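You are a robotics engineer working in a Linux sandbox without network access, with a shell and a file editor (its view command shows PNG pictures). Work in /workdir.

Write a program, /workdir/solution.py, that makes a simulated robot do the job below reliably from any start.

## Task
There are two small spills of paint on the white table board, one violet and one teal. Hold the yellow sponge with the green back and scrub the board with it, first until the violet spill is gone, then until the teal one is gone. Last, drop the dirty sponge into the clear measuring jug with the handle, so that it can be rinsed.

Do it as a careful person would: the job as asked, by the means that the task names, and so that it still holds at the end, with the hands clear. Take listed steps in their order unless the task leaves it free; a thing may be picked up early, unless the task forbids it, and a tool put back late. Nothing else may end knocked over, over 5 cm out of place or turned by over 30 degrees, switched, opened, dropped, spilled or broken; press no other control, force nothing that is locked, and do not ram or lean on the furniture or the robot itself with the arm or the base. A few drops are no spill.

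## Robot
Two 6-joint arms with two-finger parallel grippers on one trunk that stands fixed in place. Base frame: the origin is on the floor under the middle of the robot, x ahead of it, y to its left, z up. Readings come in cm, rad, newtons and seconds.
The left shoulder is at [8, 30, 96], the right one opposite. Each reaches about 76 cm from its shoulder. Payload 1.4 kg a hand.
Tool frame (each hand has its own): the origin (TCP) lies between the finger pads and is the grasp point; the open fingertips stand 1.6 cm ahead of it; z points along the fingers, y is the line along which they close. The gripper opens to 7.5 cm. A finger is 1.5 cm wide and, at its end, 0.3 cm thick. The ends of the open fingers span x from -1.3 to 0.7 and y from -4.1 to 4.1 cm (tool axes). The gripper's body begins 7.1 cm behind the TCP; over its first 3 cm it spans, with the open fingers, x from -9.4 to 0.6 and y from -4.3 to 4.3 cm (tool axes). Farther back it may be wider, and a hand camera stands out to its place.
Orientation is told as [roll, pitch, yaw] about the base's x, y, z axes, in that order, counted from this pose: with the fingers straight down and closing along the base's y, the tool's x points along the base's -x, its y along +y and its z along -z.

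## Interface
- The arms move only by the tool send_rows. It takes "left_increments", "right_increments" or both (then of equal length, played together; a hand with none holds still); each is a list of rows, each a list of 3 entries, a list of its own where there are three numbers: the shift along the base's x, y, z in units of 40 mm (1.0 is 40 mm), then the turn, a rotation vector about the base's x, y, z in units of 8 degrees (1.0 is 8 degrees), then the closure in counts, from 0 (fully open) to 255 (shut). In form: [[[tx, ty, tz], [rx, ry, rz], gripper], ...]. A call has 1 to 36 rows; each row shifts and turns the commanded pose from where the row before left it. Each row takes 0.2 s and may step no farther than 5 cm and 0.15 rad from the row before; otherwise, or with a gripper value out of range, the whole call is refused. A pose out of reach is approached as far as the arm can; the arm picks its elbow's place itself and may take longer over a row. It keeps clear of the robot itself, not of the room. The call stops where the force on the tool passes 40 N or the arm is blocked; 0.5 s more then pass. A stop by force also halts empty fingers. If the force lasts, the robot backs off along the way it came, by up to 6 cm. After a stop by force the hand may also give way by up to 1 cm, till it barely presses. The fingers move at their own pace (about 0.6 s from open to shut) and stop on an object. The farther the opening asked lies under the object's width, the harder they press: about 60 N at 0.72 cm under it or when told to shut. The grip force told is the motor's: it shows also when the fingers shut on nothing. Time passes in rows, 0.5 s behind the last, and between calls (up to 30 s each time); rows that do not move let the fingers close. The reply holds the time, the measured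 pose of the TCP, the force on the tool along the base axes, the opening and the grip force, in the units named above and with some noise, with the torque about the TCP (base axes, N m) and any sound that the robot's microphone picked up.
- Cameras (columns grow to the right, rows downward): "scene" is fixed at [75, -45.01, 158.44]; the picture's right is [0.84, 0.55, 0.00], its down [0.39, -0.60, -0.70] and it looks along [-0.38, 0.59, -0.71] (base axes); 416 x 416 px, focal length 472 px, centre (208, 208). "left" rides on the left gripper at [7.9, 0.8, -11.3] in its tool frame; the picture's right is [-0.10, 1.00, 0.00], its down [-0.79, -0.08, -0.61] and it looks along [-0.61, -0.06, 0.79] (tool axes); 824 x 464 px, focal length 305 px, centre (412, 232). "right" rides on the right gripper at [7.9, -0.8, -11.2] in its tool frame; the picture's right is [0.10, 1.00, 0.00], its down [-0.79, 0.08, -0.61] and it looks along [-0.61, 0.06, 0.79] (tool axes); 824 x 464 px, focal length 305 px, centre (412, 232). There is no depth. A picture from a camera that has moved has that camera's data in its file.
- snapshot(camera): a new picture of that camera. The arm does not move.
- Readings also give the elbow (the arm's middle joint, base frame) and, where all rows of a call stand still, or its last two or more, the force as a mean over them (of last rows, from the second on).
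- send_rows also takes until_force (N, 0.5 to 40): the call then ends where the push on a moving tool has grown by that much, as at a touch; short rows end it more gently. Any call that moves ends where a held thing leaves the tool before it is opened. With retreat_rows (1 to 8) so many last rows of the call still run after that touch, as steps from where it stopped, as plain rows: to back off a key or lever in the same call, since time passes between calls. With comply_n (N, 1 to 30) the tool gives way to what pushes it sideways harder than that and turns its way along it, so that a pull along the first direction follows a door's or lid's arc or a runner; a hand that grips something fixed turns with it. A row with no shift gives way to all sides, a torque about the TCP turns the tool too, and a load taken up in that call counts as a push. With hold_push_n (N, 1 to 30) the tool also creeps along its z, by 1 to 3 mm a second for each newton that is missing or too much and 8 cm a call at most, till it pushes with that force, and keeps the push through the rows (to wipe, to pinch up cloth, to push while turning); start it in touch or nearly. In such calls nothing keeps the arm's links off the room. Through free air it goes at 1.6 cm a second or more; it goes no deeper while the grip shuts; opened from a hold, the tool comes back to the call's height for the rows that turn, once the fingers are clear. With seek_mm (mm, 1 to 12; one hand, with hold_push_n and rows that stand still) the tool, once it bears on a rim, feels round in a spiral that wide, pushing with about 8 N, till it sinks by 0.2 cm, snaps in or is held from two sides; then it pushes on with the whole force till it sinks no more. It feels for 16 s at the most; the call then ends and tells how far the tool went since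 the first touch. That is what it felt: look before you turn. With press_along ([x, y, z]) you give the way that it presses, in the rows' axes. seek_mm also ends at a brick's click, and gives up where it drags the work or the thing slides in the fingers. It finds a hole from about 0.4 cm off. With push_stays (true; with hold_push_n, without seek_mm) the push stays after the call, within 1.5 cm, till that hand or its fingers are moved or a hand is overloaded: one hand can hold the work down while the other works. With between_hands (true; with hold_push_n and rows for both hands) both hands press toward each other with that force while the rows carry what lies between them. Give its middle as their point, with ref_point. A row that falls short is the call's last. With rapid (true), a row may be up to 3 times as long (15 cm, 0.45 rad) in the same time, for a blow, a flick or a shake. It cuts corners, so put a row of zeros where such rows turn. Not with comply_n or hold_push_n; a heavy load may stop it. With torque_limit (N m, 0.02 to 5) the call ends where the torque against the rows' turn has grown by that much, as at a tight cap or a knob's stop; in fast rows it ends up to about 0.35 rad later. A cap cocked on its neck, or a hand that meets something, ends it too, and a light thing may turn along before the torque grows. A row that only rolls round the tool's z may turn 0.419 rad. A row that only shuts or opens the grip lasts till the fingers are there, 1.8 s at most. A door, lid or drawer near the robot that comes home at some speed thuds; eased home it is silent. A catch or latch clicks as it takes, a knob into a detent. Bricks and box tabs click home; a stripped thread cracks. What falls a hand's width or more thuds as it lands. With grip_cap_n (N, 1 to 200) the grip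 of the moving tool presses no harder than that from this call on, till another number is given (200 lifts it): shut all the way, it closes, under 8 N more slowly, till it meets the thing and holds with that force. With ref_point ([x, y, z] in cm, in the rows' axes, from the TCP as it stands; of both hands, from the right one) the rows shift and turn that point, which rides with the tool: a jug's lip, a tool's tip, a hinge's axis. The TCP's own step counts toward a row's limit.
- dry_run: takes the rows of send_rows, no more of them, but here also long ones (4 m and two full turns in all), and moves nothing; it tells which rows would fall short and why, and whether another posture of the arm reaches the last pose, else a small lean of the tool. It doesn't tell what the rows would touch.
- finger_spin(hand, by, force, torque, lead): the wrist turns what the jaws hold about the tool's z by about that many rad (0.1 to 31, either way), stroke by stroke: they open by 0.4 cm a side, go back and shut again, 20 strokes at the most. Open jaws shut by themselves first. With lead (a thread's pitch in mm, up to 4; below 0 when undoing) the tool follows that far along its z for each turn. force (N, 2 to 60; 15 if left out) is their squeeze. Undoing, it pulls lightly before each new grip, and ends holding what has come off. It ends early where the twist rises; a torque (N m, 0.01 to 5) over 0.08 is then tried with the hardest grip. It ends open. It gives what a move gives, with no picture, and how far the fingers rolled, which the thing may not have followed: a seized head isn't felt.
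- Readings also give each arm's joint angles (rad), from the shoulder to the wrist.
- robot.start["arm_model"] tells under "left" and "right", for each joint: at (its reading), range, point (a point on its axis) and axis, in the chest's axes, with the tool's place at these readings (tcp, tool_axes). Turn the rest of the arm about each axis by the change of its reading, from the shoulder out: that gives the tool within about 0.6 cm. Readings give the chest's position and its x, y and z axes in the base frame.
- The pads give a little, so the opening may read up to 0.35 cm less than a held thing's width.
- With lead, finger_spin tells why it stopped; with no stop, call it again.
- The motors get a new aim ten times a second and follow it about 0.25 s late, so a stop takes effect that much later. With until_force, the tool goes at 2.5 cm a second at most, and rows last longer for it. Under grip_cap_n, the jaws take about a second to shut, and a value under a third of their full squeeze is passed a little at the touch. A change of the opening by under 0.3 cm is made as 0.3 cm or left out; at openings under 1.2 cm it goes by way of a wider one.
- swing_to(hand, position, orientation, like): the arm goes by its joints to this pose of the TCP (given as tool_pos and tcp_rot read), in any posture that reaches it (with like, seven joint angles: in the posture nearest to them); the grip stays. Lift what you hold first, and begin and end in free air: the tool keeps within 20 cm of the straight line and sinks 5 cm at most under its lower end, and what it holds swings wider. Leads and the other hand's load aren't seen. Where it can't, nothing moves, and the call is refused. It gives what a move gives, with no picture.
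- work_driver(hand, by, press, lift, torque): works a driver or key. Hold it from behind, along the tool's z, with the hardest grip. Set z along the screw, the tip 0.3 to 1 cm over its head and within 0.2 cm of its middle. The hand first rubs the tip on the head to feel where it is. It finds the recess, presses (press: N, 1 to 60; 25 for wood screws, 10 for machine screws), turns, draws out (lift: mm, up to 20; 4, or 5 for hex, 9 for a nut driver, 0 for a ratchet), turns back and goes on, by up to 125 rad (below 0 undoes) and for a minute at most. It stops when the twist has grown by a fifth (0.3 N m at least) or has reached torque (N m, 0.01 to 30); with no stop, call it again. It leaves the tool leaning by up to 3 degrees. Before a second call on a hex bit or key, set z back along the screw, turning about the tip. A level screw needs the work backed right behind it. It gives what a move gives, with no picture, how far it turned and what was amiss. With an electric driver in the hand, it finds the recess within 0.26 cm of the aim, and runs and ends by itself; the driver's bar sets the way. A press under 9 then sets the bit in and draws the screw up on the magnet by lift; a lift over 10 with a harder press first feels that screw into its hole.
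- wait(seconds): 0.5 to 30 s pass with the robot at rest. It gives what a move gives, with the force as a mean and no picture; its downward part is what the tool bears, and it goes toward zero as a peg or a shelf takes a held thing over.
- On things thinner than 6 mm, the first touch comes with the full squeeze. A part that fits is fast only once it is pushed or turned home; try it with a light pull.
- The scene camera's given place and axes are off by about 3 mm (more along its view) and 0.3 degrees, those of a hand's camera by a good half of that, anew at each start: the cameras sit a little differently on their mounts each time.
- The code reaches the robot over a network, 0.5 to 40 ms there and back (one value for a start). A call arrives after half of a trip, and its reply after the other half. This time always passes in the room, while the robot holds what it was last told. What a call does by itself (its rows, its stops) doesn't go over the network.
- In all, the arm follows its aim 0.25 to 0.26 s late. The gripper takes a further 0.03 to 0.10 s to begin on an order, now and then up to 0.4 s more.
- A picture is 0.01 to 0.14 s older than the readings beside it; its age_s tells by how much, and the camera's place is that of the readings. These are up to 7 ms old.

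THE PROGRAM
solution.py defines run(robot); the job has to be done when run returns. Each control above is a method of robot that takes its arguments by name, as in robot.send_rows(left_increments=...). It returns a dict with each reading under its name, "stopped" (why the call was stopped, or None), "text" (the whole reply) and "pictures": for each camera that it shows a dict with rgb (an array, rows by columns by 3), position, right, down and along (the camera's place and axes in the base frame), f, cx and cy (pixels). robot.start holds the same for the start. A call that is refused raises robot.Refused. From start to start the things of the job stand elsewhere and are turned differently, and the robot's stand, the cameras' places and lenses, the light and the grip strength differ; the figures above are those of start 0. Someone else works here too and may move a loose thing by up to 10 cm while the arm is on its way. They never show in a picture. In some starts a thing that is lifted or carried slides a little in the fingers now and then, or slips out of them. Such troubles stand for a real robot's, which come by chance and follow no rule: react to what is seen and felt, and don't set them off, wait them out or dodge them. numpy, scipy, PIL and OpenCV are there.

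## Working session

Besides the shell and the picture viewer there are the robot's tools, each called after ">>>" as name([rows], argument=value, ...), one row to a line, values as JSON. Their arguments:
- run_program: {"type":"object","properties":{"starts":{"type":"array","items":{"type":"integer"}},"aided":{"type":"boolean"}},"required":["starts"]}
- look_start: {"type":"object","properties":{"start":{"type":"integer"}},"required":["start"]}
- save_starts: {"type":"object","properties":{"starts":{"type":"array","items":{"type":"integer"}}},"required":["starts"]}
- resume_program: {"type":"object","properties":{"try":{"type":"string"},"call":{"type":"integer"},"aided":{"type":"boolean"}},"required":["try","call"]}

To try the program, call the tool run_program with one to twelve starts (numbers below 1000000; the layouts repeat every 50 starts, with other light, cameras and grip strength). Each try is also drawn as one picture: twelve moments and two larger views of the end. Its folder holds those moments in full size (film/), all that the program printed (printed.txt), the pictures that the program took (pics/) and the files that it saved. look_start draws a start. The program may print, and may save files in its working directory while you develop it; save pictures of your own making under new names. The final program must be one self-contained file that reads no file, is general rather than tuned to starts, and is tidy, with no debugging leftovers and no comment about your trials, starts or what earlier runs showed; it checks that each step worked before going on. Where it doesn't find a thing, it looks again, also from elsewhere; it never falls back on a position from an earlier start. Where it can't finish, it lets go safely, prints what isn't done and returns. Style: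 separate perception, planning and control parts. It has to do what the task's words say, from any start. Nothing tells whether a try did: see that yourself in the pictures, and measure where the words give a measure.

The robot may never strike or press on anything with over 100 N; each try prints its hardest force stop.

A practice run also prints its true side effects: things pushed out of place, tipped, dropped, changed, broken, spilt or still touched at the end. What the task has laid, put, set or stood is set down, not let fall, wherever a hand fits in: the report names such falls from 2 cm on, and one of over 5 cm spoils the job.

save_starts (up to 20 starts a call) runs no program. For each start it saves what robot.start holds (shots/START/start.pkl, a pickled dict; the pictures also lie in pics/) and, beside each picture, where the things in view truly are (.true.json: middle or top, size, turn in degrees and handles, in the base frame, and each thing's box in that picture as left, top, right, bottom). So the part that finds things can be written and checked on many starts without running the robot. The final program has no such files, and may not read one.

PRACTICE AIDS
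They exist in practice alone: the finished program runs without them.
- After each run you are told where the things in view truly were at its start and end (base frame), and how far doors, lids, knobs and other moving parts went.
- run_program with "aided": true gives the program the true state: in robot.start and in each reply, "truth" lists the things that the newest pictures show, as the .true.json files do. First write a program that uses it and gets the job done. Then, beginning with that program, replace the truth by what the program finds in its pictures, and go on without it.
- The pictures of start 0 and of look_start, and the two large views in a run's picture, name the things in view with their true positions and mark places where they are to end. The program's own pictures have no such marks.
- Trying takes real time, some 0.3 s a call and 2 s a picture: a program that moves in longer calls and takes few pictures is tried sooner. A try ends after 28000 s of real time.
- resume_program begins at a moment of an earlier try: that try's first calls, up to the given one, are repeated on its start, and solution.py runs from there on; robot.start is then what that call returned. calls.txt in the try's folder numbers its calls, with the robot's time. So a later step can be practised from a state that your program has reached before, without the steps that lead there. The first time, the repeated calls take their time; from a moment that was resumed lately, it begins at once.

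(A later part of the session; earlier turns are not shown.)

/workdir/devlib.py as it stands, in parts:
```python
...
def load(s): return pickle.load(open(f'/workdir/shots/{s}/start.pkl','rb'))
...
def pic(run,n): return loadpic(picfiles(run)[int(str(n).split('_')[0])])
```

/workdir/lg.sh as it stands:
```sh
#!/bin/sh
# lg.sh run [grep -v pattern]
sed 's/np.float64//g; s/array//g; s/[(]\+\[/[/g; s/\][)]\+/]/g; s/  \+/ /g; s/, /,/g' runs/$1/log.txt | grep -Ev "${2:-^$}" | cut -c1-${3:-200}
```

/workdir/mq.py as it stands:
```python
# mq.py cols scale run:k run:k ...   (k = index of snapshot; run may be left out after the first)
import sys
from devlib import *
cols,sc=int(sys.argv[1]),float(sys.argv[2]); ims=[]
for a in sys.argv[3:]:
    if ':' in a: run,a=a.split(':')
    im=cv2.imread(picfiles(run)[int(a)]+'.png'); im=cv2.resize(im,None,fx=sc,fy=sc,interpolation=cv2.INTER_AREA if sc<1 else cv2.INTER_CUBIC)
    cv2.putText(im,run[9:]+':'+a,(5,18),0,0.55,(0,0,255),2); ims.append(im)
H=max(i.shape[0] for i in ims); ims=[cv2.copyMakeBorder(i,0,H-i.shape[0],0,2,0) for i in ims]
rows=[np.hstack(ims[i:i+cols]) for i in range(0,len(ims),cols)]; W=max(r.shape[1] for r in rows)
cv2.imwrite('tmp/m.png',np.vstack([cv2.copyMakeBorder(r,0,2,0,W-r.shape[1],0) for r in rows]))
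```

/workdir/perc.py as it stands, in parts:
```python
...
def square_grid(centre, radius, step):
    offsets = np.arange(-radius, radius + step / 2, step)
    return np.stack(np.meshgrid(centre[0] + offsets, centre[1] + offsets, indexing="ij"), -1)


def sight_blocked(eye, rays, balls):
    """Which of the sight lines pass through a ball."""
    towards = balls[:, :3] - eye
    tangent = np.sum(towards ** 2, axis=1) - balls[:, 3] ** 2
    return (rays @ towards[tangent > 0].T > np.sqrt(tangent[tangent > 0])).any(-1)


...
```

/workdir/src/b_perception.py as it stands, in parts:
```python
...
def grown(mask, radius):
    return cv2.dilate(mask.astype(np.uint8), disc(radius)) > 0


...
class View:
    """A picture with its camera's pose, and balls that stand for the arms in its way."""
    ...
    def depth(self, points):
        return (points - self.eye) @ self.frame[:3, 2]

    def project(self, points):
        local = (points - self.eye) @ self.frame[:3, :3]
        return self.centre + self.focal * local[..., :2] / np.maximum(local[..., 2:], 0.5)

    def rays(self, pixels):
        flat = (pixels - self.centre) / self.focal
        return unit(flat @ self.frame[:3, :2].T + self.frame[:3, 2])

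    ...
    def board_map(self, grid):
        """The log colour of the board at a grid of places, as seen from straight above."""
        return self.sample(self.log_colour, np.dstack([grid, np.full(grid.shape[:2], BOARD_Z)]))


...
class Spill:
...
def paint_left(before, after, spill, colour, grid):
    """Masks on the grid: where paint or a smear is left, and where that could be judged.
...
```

>>> run_program(starts=[4,9,6], aided=true)

```text
start 4: the program ran to its end; ended at 1152 s after 718 calls; force stops 0; side effects: none; picture: runs/006_start4/film.png
truly, at the start (base frame, cm): sponge middle [47.6, -8.8, 77.6]; measuring jug middle [47.2, 12.9, 83.2], turned -118.0 degrees; paper towel middle [68.8, 34.0, 76.0], its own corners [[49.1, 32.5, 76.1], [70.3, 14.4, 76.0], [88.4, 35.6, 76.0], [67.2, 53.7, 76.1]], 100% lying open; spirit level middle [70.4, -15.9, 78.6], turned -45.0 degrees; cream grip mat middle [30.3, 61.4, 76.2], turned -35.0 degrees; paint tray middle [26.5, 61.9, 81.1], turned to 0.0 degrees (shut 0.0, open 360.0); dial middle [78.5, 10.6, 80.8], turned to 0.0 degrees (shut 0.0, open 355.0); timer middle [78.5, 10.6, 77.7], turned -45.0 degrees
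truly, at the end (base frame, cm): sponge middle [48.0, -9.0, 77.6]; measuring jug middle [47.6, 15.9, 83.2], turned -136.0 degrees; spirit level middle [70.4, -15.9, 78.6], turned -45.0 degrees; paint tray middle [26.5, 61.9, 81.1], turned to 0.0 degrees (shut 0.0, open 360.0); cream grip mat middle [30.3, 61.4, 76.2], turned -35.0 degrees; dial middle [78.5, 10.6, 80.8], turned to 0.0 degrees (shut 0.0, open 355.0); flat brush middle [82.7, -13.4, 76.8], turned -45.0 degrees; timer middle [78.5, 10.6, 77.7], turned -45.0 degrees
truly, parts that move: paint tray turns from 0 (shut) to 360 (open) degrees: 0 at the start, 0 to 0 on the way, 0 at the end; dial turns from 0 (shut) to 355 (open) degrees: 0 at the start, 0 to 0 on the way, 0 at the end
Setback: this hold does not reach the paint
Setback: this hold does not reach the paint
Setback: this hold does not reach the paint
Setback: the right arm stopped: stopped in row 6 (right hand): the held thing left the tool; the commanded pose is now the measured one
Setback: this hold does not reach the paint
Setback: this hold does not reach the paint
Setback: this hold does not reach the paint
Setback: this hold does not reach the paint
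Setback: this hold does not reach the paint
Setback: the right arm stopped: stopped in row 5 (right hand): the held thing left the tool; the commanded pose is now the measured one
Setback: this hold does not reach the paint
Setback: this hold does not reach the paint
Not done: the violet spill is not scrubbed away; the teal spill is not scrubbed away; the sponge is not seen in the jug

start 9: the program ran to its end; ended at 483 s after 279 calls; force stops 0; side effects: none; picture: runs/006_start9/film.png
truly, at the start (base frame, cm): sponge middle [47.2, -10.3, 77.6]; measuring jug middle [70.9, 15.6, 83.2], turned 136.0 degrees; paint tray middle [37.1, 65.5, 81.1], turned to 0.0 degrees (shut 0.0, open 360.0); cream grip mat middle [40.9, 65.0, 76.2], turned -35.0 degrees; wet bloom painting middle [42.1, 67.0, 83.6], turned -70.0 degrees; paper towel middle [79.4, 37.6, 76.0], its own corners [[59.7, 36.0, 76.1], [80.9, 17.9, 76.0], [99.0, 39.1, 76.0], [77.8, 57.2, 76.1]], 100% lying open
truly, at the end (base frame, cm): sponge middle [71.7, 14.6, 81.1]; measuring jug middle [70.9, 15.6, 83.2], turned 136.0 degrees; wet bloom painting middle [42.1, 67.0, 83.6], turned -70.0 degrees; paint tray middle [37.1, 65.5, 81.1], turned to 0.0 degrees (shut 0.0, open 360.0); cream grip mat middle [40.9, 65.0, 76.2], turned -35.0 degrees
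truly, parts that move: paint tray turns from 0 (shut) to 360 (open) degrees: 0 at the start, 0 to 0 on the way, 0 at the end; dial turns from 0 (shut) to 355 (open) degrees: 0 at the start, 0 to 0 on the way, 0 at the end; medium pump slides from 0 (shut) to 13 (open) mm: -0 at the start, -0 to -0 on the way, -0 at the end; gas knob of the torch turns from 0 (shut) to 90 (open) degrees: 0 at the start, 0 to 0 on the way, 0 at the end; spray cleaner trigger turns from 0 (shut) to 20 (open) degrees: -0 at the start, -0 to -0 on the way, -0 at the end; igniter of the torch slides from 0 (shut) to 4 (open) mm: -0 at the start, -0 to -0 on the way, -0 at the end
Setback: this hold does not reach the jug
Setback: cannot find the sponge
Setback: cannot find the sponge
Both spills are gone and the sponge is in the jug.

start 6: the program ran to its end; ended at 291 s after 205 calls; force stops 0; side effects: none; picture: runs/006_start6/film.png
truly, at the start (base frame, cm): sponge middle [49.4, -11.5, 77.6]; measuring jug middle [53.3, 13.1, 83.2], turned 38.0 degrees; paper towel middle [68.8, 34.0, 76.0], its own corners [[49.1, 32.5, 76.1], [70.3, 14.4, 76.0], [88.4, 35.6, 76.0], [67.2, 53.7, 76.1]], 100% lying open; cream grip mat middle [30.3, 61.4, 76.2], turned -35.0 degrees; spirit level middle [70.4, -15.9, 78.6], turned -45.0 degrees; paint tray middle [26.5, 61.9, 81.1], turned to 0.0 degrees (shut 0.0, open 360.0); dial middle [78.5, 10.6, 80.8], turned to 0.0 degrees (shut 0.0, open 355.0); timer middle [78.5, 10.6, 77.7], turned -45.0 degrees
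truly, at the end (base frame, cm): sponge middle [51.0, 10.8, 81.1]; measuring jug middle [53.3, 13.1, 83.2], turned 38.0 degrees
truly, parts that move: paint tray turns from 0 (shut) to 360 (open) degrees: 0 at the start, 0 to 0 on the way, 0 at the end; dial turns from 0 (shut) to 355 (open) degrees: 0 at the start, 0 to 0 on the way, 0 at the end; medium pump slides from 0 (shut) to 13 (open) mm: -0 at the start, -0 to -0 on the way, -0 at the end; gas knob of the torch turns from 0 (shut) to 90 (open) degrees: 0 at the start, 0 to 0 on the way, 0 at the end; igniter of the torch slides from 0 (shut) to 4 (open) mm: -0 at the start, -0 to -0 on the way, -0 at the end
Setback: the right arm stopped: stopped in row 36 (right hand): the held thing left the tool; the commanded pose is now the measured one
Both spills are gone and the sponge is in the jug.
```

```bash
cd /workdir; ./lg.sh 006_start4 'calib|survey' 215 | head -42
```

```text
 10.2 7 track none 2_left
 10.2 7 jug [47.42,14.57],[ 24,248],9) true [ 47.88 14.18 -118. ] [('0_scene',0.88,[47.4,14.6],('1_right',0.64,[47.4,14.7],('2_left',0.76,[47.6,14.2]]
 10.2 7 grasp right 2.5 [47.17 -8.31 78.4 ] [83. 20. 0.]
 32.8 23 jug [47.51,14.79],[ 24,248],7) true [ 47.88 14.18 -118. ] [('9_scene',0.86,[47.5,14.6],('10_right',0.66,[47.4,14.7],('11_left',0.77,[47.6,14.8]]
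 32.8 23 grasp right 0.5 [47.18 -8.3 78.4 ] [83. 20. 0.]
 48.1 37 closed in err in tool [-0.01 -0.15 -0.11] seen-plan [ 0.06 -0.21 0.27] seen-true [-0.36 0.29 0.27]
 52.7 41 hold 3.34 9.2 held [0.27 0. 1.24] seen [0.25 0.17 1.67] pitch 18 ag 0.89 17_right est-true [-0.39 0.51 0.12] tcp [46.95 -8.54 85.28] [83. 18. 3.]
 56.1 44 hold 3.34 8.9 held [0.27 0. 1.24] seen [0.25 0.27 1.66] pitch 17 ag 0.88 18_right est-true [-0.24 0.32 0.08] tcp [ 46.74 -13. 88.04] [48. 20. -1.]
 56.1 46 jug [47.52,14.78],[240,248],3) true [ 47.88 14.18 -118. ] [('19_scene',0.87,[47.5,14.8],('20_left',0.77,[47.6,14.7]]
 58.7 48 hold 3.34 9.3 held [0.27 0. 1.24] seen [0.25 0.28 1.6 ] pitch 17 ag 0.89 21_right est-true [-0.41 0.4 0.17] tcp [36.56 -1.22 86.13] [43. 20. -0.]
 68.2 58 down [ 0.2 0.47 -0.67] F [-2.3,-2.3,11.4] [44. 20. 0.]
 68.2 58 spiral [4.5 3. 3. 3.75 4.5 4.5 4.5 4.5 4.5 4.5 4.5 4.5 ] 0.4
109.0 67 hold 3.34 9.5 held [0.27 0. 1.24] seen [0.34 0.2 1.82] pitch 22 ag 0.88 22_right est-true [-0.2 0.4 -0.03] tcp [ 46.78 -12.84 88.03] [48. 20. 0.]
109.0 69 jug [47.81,16. ],[232,240],3) true [ 48.27 15.66 -127. ] [('23_scene',0.86,[47.8,16. ],('24_left',0.73,[47.8,16.2]]
109.0 69 remains violet [40.34 7.11] ['18_right','19_scene','22_right','23_scene']
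109.0 69 SETBACK in rub this hold does not reach the paint
120.1 78 down [ 0.25 0.14 -0.24] F [-1.8,-1.4,4.1] [28. 20. 0.]
122.2 79 release right [47.23 -8.27 78.7 ] [27. 21. -0.]
128.1 84 track none 27_left
128.1 84 jug [47.91,16. ],[ 24,276],5) true [ 48.27 15.66 -127. ] [('25_scene',0.88,[47.9,16. ],('26_right',0.68,[47.9,16.1],('27_left',0.73,[48. ,15.9]]
128.1 84 grasp right 0.3 [47.39 -8.25 78.4 ] [27. 20. 0.]
143.1 99 closed in err in tool [-0.16 0.08 0.06] seen-plan [-0.14 -0.06 0.22] seen-true [-0.55 0.49 0.22]
147.7 103 hold 3.31 7.7 held [0.11 0. 1.41] seen [0.18 0.2 2.08] pitch 18 ag 0.87 34_right est-true [-0.35 0.55 0.19] tcp [47.18 -8.4 85.47] [27. 17. 1.]
149.8 105 hold 3.31 7.7 held [0.11 0. 1.41] seen [0.16 0.21 2. ] pitch 17 ag 0.88 35_right est-true [-0.29 0.58 0.46] tcp [36.33 -0.99 86.52] [44. 20. 0.]
159.4 116 down [ 0.47 0.33 -0.53] F [-2.5,-1.8,10.4] [44. 20. 0.]
159.4 116 spiral [4.5 4.5 3.75 4.5 4.5 4.5 4.5 4.5 4.5 4.5 4.5 4.5 ] 0.0
199.9 125 hold 3.31 8.3 held [0.11 0. 1.41] seen [0.38 0.17 2.15] pitch 24 ag 0.87 36_right est-true [-0.19 0.59 0.05] tcp [ 46.75 -12.99 88.01] [48. 20. -0.]
199.9 127 jug [48. ,16.31],[232,236],2) true [ 48.41 15.93 -129. ] [('37_scene',0.87,[48. ,16.3],('38_left',0.69,[47.9,16.4]]
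199.9 127 remains violet [40.18 7.62] ['18_right','19_scene','36_right','37_scene']
199.9 127 SETBACK in rub this hold does not reach the paint
211.2 136 down [-0.04 0.03 -0.19] F [0.5,-0.8,4.9] [28. 20. 0.]
213.3 137 release right [46.8 -8.43 78.94] [28. 20. 0.]
219.2 142 track none 41_left
219.2 142 jug [48. ,16.3],[ 24,236],7) true [ 48.41 15.93 -129. ] [('39_scene',0.88,[48. ,16.3],('40_right',0.7,[47.9,16.3],('41_left',0.69,[48. ,16.4]]
219.2 142 grasp right 0.5 [46.98 -8.42 78.4 ] [26. 20. 0.]
235.8 158 closed in err in tool [ 0.22 -0.01 0.1 ] seen-plan [-0.1 -0.26 0.19] seen-true [-0.52 0.32 0.19]
235.8 159 STOP stopped in row 1 (right hand): the held thing left the tool; the commanded pose is now the
240.7 162 hold 3.07 9.0 held [0.5 0. 1.45] seen [0.48 0.13 2.07] pitch 19 ag 0.87 47_right est-true [-0.28 0.46 0.22] tcp [46.96 -8.64 85.95] [27. 18. 1.]
242.7 164 hold 3.07 8.7 held [0.5 0. 1.45] seen [0.46 0.14 2.02] pitch 18 ag 0.87 48_right est-true [-0.38 0.46 0.33] tcp [36.49 -0.98 86.56] [43. 21. 0.]
252.8 175 down [ 0.27 0.3 -0.69] F [-2.2,-2.3,10.6] [44. 20. 0.]
252.8 175 spiral [4.5 4.5 4.5 4.5 4.5 4.5 4.5 4.5 4.5 4.5 4.5 4.5] 0.0
293.2 184 hold 3.07 8.7 held [0.5 0. 1.45] seen [0.49 0.14 2.03] pitch 19 ag 0.87 49_right est-true [-0.3 0.45 0.1 ] tcp [ 46.78 -13.07 87.93] [47. 20. 0.]
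```

View /workdir/runs/006_start4/film.png

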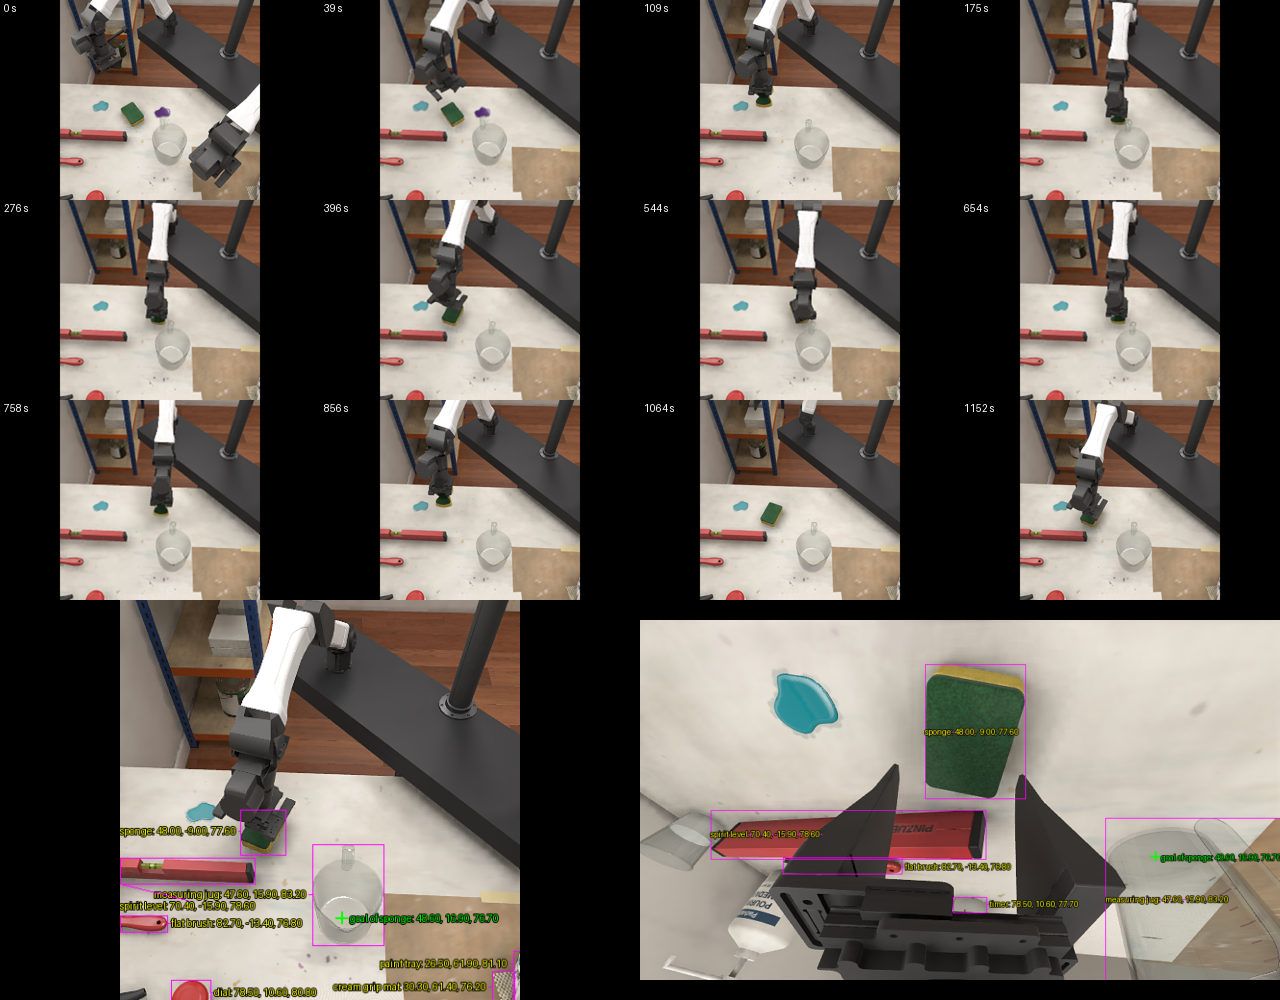

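```bash
cd /workdir && ./lg.sh 006_start6 'calib|survey|hold|jug \[' 170 | head -30; echo; ./lg.sh 006_start9 'hold|jug \[' 190 | head -64; cat > ov.py <<'E'
# ov.py run k k k : overlay of balls
import sys, perc as P
from devlib import *
run=sys.argv[1]; V={n:(f,b) for n,f,b in pickle.load(open(f'runs/{run}/dev.pkl','rb'))['views']}
T=[]
for k in sys.argv[2:]:
    n=[n for n in V if n.split('_')[0]==k][0]; f,b=V[n]; p=pic(run,k); b=b-[0,0,0,1.5]; b=b[b[:,3]>0]
    v=P.View(p,f,b); h=b[(b[:,1]<25)&(b[:,3]<4.5)]; c=v.project(np.median(h[:,:3],0)); r=int(20*v.focal/v.depth(np.median(h[:,:3],0)))
    im=cv2.resize(cv2.getRectSubPix(v.rgb,(2*r,2*r),tuple(map(float,c-.5))),(520,520),interpolation=cv2.INTER_CUBIC); im=np.clip(im*1.5,0,255).astype(np.uint8)
    px=np.dstack(np.meshgrid(np.arange(520),np.arange(520)))*(2*r/520)+c-r; m=P.sight_blocked(v.eye,v.rays(px),b)
    im[P.grown(m,1)&~m]=(255,0,0); T.append(im)
cv2.imwrite('tmp/m.png',np.hstack(T)[:,:,::-1])
E
python3 ov.py 006_start4 19 20 23
```

```text
 10.2 7 grasp right 1.9 [ 49.82 -11.35 78.4 ] [74. 20. 0.]
 32.7 23 grasp right -0.4 [ 49.82 -11.36 78.4 ] [74. 10. 0.]
 50.9 40 closed in err in tool [-0.07 -0.04 -0.03] seen-plan [ 0.11 -0.19 0.46] seen-true [0.43 0.06 0.46]
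 71.0 61 down [ 0.34 0.35 -0.09] F [-0.6,-0.3,9.8] [ 38. 13. -16.]
 71.0 61 spiral [4.5 4.5 4.5 4.5 4.5 4.5 4.5 4.5 4.5 4.5 4.5 4.5] 0.0
 86.5 64 STOP stopped in row 36 (right hand): the held thing left the tool; the commanded pose is now th
 94.8 64 SETBACK in rub the right arm stopped: stopped in row 36 (right hand): the held thing left the tool; the commanded pose is now the measured one
104.5 71 down [ 0.17 -0.04 0.13] F [-3.3,-1.3,4.4] [ 18. 13. -16.]
106.2 72 release right [ 49.97 -11.85 78.8 ] [ 18. 13. -17.]
112.2 77 track none 24_left
112.2 77 grasp right -0.4 [ 50.37 -12.26 78.4 ] [13. 10. 0.]
128.3 92 closed in err in tool [ 0.01 -0. 0.03] seen-plan [-0.32 -0.18 0.41] seen-true [ 0.05 -0.05 0.41]
128.3 93 STOP stopped in row 3 (right hand): the held thing left the tool; the commanded pose is now the
144.5 108 down [ 0.22 0.29 -0.15] F [-1.4,-1.6,8.7] [ 42. 9. -14.]
144.5 108 spiral [4.5 4.5 4.5 4.5 4.5 4.5 4.5 4.5 4.5 4.5 4.5 4.5] 0.0
185.2 119 remains violet None ['18_right','19_scene','32_right','33_scene']
199.1 135 down [ 0.23 0. -0.69] F [-3.1,-0.2,8.2] [ 28. 9. -14.]
199.1 135 spiral [4.5 4.5 4.5 4.5 4.5 4.5 4.5 4.5 4.5 4.5 4.5 4.5] 0.3
239.8 146 remains teal None ['35_right','36_scene','39_right','40_scene']
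269.0 190 release right [51.56 11.16 94.48] [-114. 90. 156.]
275.9 195 injug False [('74_scene',[],('75_right',[1.1],('76_left',[]] true [51. 10.8 81.1]
282.4 200 injug False [('77_scene',[],('78_right',[1.2],('79_left',[]] true [51. 10.8 81.1]
291.4 205 injug True [('80_scene',[],('81_right',[1.6],('82_left',[2.3]] true [51. 10.8 81.1]

 10.1 7 calib -30.0 [9] [-1.9 0.5 -0.2 0.2 -2.3 2.3] [ 0. -0.06 0.05]
 10.1 7 calib 30.0 [10] [ 0.2 0.4 1.3 1. -0.3 -0.2] [-0.1 0.01 -0.04]
 10.1 7 survey rinsing False sponge [ 46.75,-10.55,77.6 ],[0.,0.,1.] true [ 47.2 -10.3 77.6] {'violet': [46.94,1.75],(3.7),True),'teal': [ 65.32,-19.24],(3.8),True)}
 10.1 7 grasp right 58.2 [ 46.75 -10.55 78.4 ] [-38. 38. -0.]
 36.1 25 calib -30.0 [9] [-1.7 0.2 -0.1 -0. -2.2 2.8] [-0.09 -0.14 0.01]
 36.1 25 calib 30.0 [10] [-0.1 0.4 1.6 0.9 -0.4 -0.3] [-0.13 0.02 -0.08]
 36.1 25 survey rinsing False sponge [ 46.75,-10.55,77.6 ],[0.,0.,1.] true [ 47.2 -10.3 77.6] {'violet': [46.94,1.75],(3.7),True),'teal': [ 65.32,-19.24],(3.8),True)}
 36.1 25 calib -30.0 [9,9,8,10,8,10,8] [-1. 0.4 0.4 -0.8 -2. 3.4] [-0.26 -0.7 0.38]
 36.1 25 grasp right 56.3 [ 46.75 -10.55 78.4 ] [-38. 38. -0.]
 52.0 39 closed in err in tool [0.07 0.17 0.25] seen-plan [ 0.28 0.2 -0.54] seen-true [-0.17 -0.05 -0.54]
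 76.1 62 down [ 0.89 0.65 -1.21] F [-5.0,-3.9,8.1] [38. 42. 0.]
 76.1 62 spiral [4.5 4.5 4.5 4.5 4.5 4.5 4.5 4.5 4.5 4.5 4.5 4.5] 0.0
117.2 73 remains violet [47.8 6.1] ['19_right','20_scene','23_right','24_scene']
131.2 87 down [ 0.65 0.71 -1.2 ] F [-4.3,-4.5,6.9] [41. 42. 0.]
131.2 87 spiral [4.5 4.5 4.5 4.5 4.5 4.5 4.5 4.5 4.5 4.5 4.5 4.5] 0.0
172.4 98 remains violet [47.67 6.22] ['19_right','20_scene','27_right','28_scene']
186.3 112 down [ 0.77 0.75 -1.21] F [-5.6,-4.8,6.4] [41. 42. 0.]
186.3 112 spiral [4.5 4.5 4.5 4.5 4.5 4.5 4.5 4.5 4.5 4.5 4.5 4.5] 0.0
229.4 125 remains violet [47.8 6.25] ['19_right','20_scene','31_right','32_scene']
243.2 139 down [ 0.72 0.67 -1.23] F [-6.6,-6.4,8.0] [41. 42. 0.]
243.2 139 spiral [4.5 4.5 4.5 4.5 4.5 4.5 4.5 4.5 4.5 4.5 4.5 4.5] 0.0
284.4 150 remains violet [47.8 6.1] ['19_right','20_scene','35_right','36_scene']
301.7 168 down [ 0.75 0.13 -1.25] F [-5.1,-0.4,6.0] [10. 42. 0.]
301.7 168 spiral [4.5 4.5 4.5 4.5 4.5 4.5 4.5 4.5 4.5 4.5 4.5 4.5] 0.0
342.6 179 remains teal None ['38_right','39_scene','42_right','43_scene']
356.7 189 down [ 0.29 0.39 -0.72] F [-2.0,-0.6,4.8] [38. 42. 0.]
358.5 190 release right [46.74 1.65 77.87] [38. 43. -0.]
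365.0 195 injug False [('45_scene',[26.7],('46_right',[21.2],('47_left',[28.0]] true [47.2 2.4 77.6]
365.0 195 calib -30.0 [8] [-0.9 0.4 0.4 -0.7 -2. 3.5] [-0.23 -0.76 0.38]
365.0 195 calib 30.0 [8] [ 0.1 -0.5 1.4 1.2 -0.3 -0.2] [-0.16 -0.07 -0.06]
365.0 195 survey rinsing False sponge [46.68,2.01,77.6 ],[0.,0.,1.] true [47.2 2.4 77.6] {'violet': [46.94,1.75],(3.7),True),'teal': [ 65.32,-19.24],(3.8),True)}
365.0 195 grasp left 1.6 [46.68 2.01 78.4 ] [38. 10. -0.]
388.1 211 injug False [('54_scene',[26.6],('55_right',[21.0],('56_left',[28.0]] true [47.2 2.4 77.6]
388.1 211 calib -30.0 [8] [-0.9 0.4 0.3 -0.7 -2. 3.6] [-0.22 -0.79 0.35]
388.1 211 calib 30.0 [8] [ 0.3 -0.7 1.6 1. -0.3 0.1] [-0.23 -0.04 -0.11]
388.1 211 survey rinsing False sponge [46.68,2.02,77.6 ],[0.,0.,1.] true [47.2 2.4 77.6] {'violet': [46.94,1.75],(3.7),True),'teal': [ 65.32,-19.24],(3.8),True)}
388.1 211 calib 30.0 [8,8,8,8,8,8] [-0.2 0.4 -0.8 3.2 0.1 -0.8] [ 0.27 -0.43 -0.28]
388.1 211 grasp left -0.9 [46.68 2.02 78.4 ] [38. 10. -0.]
402.1 222 closed in err in tool [0.06 0.11 0.08] seen-plan [-0.36 -0.05 0.28] seen-true [-0.87 -0.43 0.28]
420.0 239 release left [70.17 14.5 93.33] [-172. 90. 159.]
426.6 244 injug False [('71_scene',[],('72_right',[],('73_left',[1.0]] true [71.7 14.6 81.1]
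426.6 244 calib -30.0 [] [-0.9 0.4 0.3 -0.7 -2. 3.6] [-0.22 -0.79 0.35]
426.6 244 calib 30.0 [] [-0.2 0.4 -0.8 3.2 0.1 -0.8] [ 0.27 -0.43 -0.28]
434.0 249 injug False [('74_scene',[],('75_right',[],('76_left',[2.1]] true [71.7 14.6 81.1]
434.0 249 calib -30.0 [] [-0.9 0.4 0.3 -0.7 -2. 3.6] [-0.22 -0.79 0.35]
434.0 249 calib 30.0 [] [-0.2 0.4 -0.8 3.2 0.1 -0.8] [ 0.27 -0.43 -0.28]
443.7 254 injug False [('77_scene',[],('78_right',[],('79_left',[4.2]] true [71.7 14.6 81.1]
443.7 254 calib -30.0 [] [-0.9 0.4 0.3 -0.7 -2. 3.6] [-0.22 -0.79 0.35]
443.7 254 calib 30.0 [] [-0.2 0.4 -0.8 3.2 0.1 -0.8] [ 0.27 -0.43 -0.28]
443.7 254 SETBACK in survey cannot find the sponge
452.0 259 injug False [('80_scene',[],('81_right',[],('82_left',[1.5]] true [71.7 14.6 81.1]
452.0 259 calib -30.0 [] [-0.9 0.4 0.3 -0.7 -2. 3.6] [-0.22 -0.79 0.35]
452.0 259 calib 30.0 [] [-0.2 0.4 -0.8 3.2 0.1 -0.8] [ 0.27 -0.43 -0.28]
459.2 264 injug False [('83_scene',[],('84_right',[],('85_left',[2.3]] true [71.7 14.6 81.1]
459.2 264 calib -30.0 [] [-0.9 0.4 0.3 -0.7 -2. 3.6] [-0.22 -0.79 0.35]
459.2 264 calib 30.0 [] [-0.2 0.4 -0.8 3.2 0.1 -0.8] [ 0.27 -0.43 -0.28]
468.4 269 injug False [('86_scene',[],('87_right',[],('88_left',[]] true [71.7 14.6 81.1]
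468.4 269 calib -30.0 [] [-0.9 0.4 0.3 -0.7 -2. 3.6] [-0.22 -0.79 0.35]
468.4 269 calib 30.0 [] [-0.2 0.4 -0.8 3.2 0.1 -0.8] [ 0.27 -0.43 -0.28]
468.4 269 SETBACK in survey cannot find the sponge
476.3 274 injug False [('89_scene',[],('90_right',[],('91_left',[1.3]] true [71.7 14.6 81.1]
476.3 274 calib -30.0 [] [-0.9 0.4 0.3 -0.7 -2. 3.6] [-0.22 -0.79 0.35]
476.3 274 calib 30.0 [] [-0.2 0.4 -0.8 3.2 0.1 -0.8] [ 0.27 -0.43 -0.28]
483.0 279 injug True [('92_scene',[],('93_right',[0.6],('94_left',[2.2]] true [71.7 14.6 81.1]
```

View /workdir/tmp/m.png

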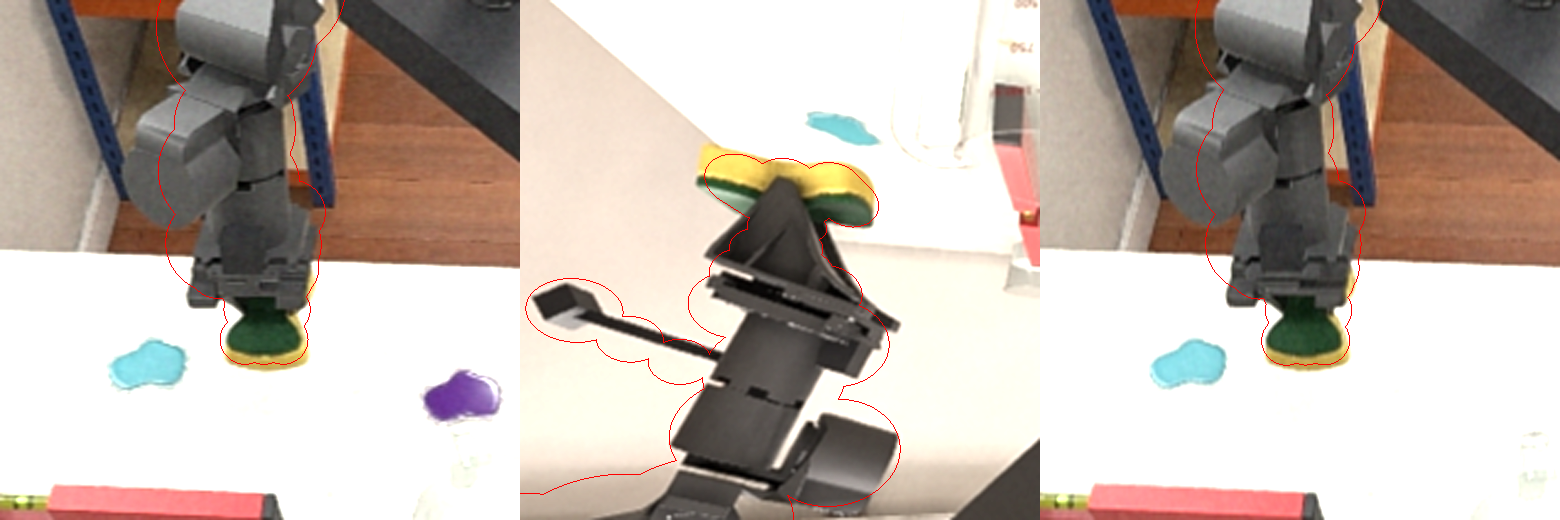

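```bash
cd /workdir && ./lg.sh 006_start6 'calib|survey|jug \[' 150 | grep hold | head -26 | cut -c1-150; cat > pv.py <<'E'
# pv.py run:idx ... : board maps before/after with marks
import sys, perc as P
from devlib import *
rows=[]
for a in sys.argv[1:]:
    run,i=a.split(':'); e=pickle.load(open(f'runs/{run}/dev.pkl','rb'))['paint'][int(i)]; c,ce,r,vs=e[:4]
    V=[P.View(pic(run,n),f,b) for n,f,b in vs]; sp=P.Spill(ce,r,True); G=P.square_grid(ce,12,P.MAP_STEP); row=[]
    for b,af in zip(V[:2],V[2:]):
        m,j=P.paint_left(b,af,sp,c,G)
        for v in(b,af):
            L=v.board_map(G); im=np.clip((L-np.nanmedian(L))*400+190,0,255); im[np.isnan(im)]=0; im=cv2.resize(im.astype(np.uint8),None,fx=2,fy=2)
            if v is af: M=cv2.resize(m.astype(np.uint8),None,fx=2,fy=2)>0; im[P.grown(M,4)&~P.grown(M,3)]=(255,0,0)
            row.append(im)
    rows.append(np.hstack(row))
cv2.imwrite('tmp/m2.png',np.vstack(rows)[:,:,::-1])
E
python3 pv.py 006_start9:0 006_start4:0 006_start6:1; python3 mq.py 3 0.8 006_start6:17 20 74 76 006_start9:72 71
```

```text
 56.0 44 hold 3.32 9.2 held [0.07 0. 1.36] seen [-0.14 -0.05 1.99] pitch 6 ag 0.87 17_right est-true [0.39 0.09 0.36] tcp [ 49.41 -11.93 85.21] [74. 8
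 59.3 47 hold 3.32 8.8 held [0.1 0.26 1.33] seen [-0.12 0.21 1.97] pitch 6 ag 0.86 18_right est-true [0.13 0.12 0.37] tcp [ 47.61 -13.36 88.2 ] [47. 1
 61.9 51 hold 3.32 8.5 held [0.22 0.52 1.15] seen [-0. 0.47 1.79] pitch 6 ag 0.84 21_right est-true [-0.27 0.48 0.49] tcp [37.14 -1.51 86.22] [40. 11.
133.0 96 hold 3.25 8.7 held [0.15 0. 1.42] seen [-0.02 -0.2 2.03] pitch 7 ag 0.86 30_right est-true [0.2 0.29 0.38] tcp [ 49.78 -12.43 86.01] [13. 7. 
135.3 98 hold 3.25 8.2 held [0.1 0.29 1.43] seen [-0.07 0.1 2.04] pitch 5 ag 0.86 31_right est-true [0.11 0.34 0.48] tcp [37.39 -1.29 86.61] [42. 11. 
185.2 117 hold 3.25 9.3 held [0.1 0.29 1.43] seen [-0.1 0.11 2.06] pitch 6 ag 0.86 32_right est-true [0.05 0.17 0.15] tcp [ 47.56 -13.25 88.17] [47. 1
187.5 121 hold 3.25 9.4 held [0.1 0.29 1.43] seen [-0.13 -0.05 2.1 ] pitch 5 ag 0.86 35_right est-true [0.05 0.58 0.24] tcp [ 44.92 -10.33 87.69] [ 26
190.1 125 hold 3.25 9.1 held [0.1 0.29 1.43] seen [-0.14 -0.04 2.09] pitch 5 ag 0.86 38_right est-true [0.09 0.38 0.14] tcp [ 55.53 -22.52 86.49] [ 27
239.8 144 hold 3.25 8.4 held [0.1 0.29 1.43] seen [-0.1 0.08 2.11] pitch 6 ag 0.86 39_right est-true [0.08 0.58 0.2 ] tcp [ 44.73 -10.32 88.06] [ 26. 
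244.6 148 hold 3.25 8.7 held [0.1 0.29 1.43] seen [-0.08 0.02 2.22] pitch 9 ag 0.84 42_right est-true [ 0.36 0.59 -0.01] tcp [ 48.98 8.22 105.57] [-97
248.3 153 hold 3.25 9.2 held [0.16 0.29 1.41] seen [-0. 0.09 2.02] pitch 8 ag 0.85 45_right est-true [ 0.2 0.54 -0.07] tcp [51.65 11.18 98.69] [-173. 
250.4 157 hold 3.25 8.6 held [0.13 0.08 1.63] seen [-0.04 -0.12 2.24] pitch 9 ag 0.84 48_right est-true [ 0.67 0.47 -0.14] tcp [ 48.81 8.41 103.47] [-
250.4 160 hold 3.25 8.6 held [0.13 0.08 1.63] seen [ 0.01 -0.23 2.21] pitch 11 ag 0.83 51_right est-true [ 0.67 0.47 -0.14] tcp [ 48.81 8.41 103.47] [
253.6 164 hold 3.25 8.4 held [0.16 0.28 1.42] seen [-0.01 0.08 2.03] pitch 8 ag 0.84 54_right est-true [ 0.29 0.64 -0.12] tcp [51.53 11.18 97.46] [ 60
255.7 168 hold 3.25 8.5 held [ 0.18 -0.02 1.54] seen [ 0.01 -0.21 2.15] pitch 10 ag 0.84 57_right est-true [ 0.69 0.33 -0.11] tcp [ 48.74 8.51 103.66]
255.7 171 hold 3.25 8.5 held [ 0.18 -0.02 1.54] seen [-0.07 -0.11 2.22] pitch 9 ag 0.84 60_right est-true [ 0.69 0.33 -0.11] tcp [ 48.74 8.51 103.66] 
258.9 175 hold 3.25 8.4 held [0.11 0.2 1.58] seen [-0.06 0.01 2.2 ] pitch 9 ag 0.84 63_right est-true [ 0.46 0.61 -0.08] tcp [51.53 11.19 97.25] [47. 
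261.0 179 hold 3.25 9.2 held [0.11 0.2 1.58] seen [-0.03 0.05 2.05] pitch 8 ag 0.84 66_right est-true [ 0.6 0.55 -0.02] tcp [ 48.76 8.53 104.29] [-149
263.6 183 hold 3.25 9.4 held [0.11 0.2 1.58] seen [-0.04 0.05 2.03] pitch 8 ag 0.85 69_right est-true [ 0.45 0.52 -0.1 ] tcp [51.5 11.01 98.83] [50. 9
```

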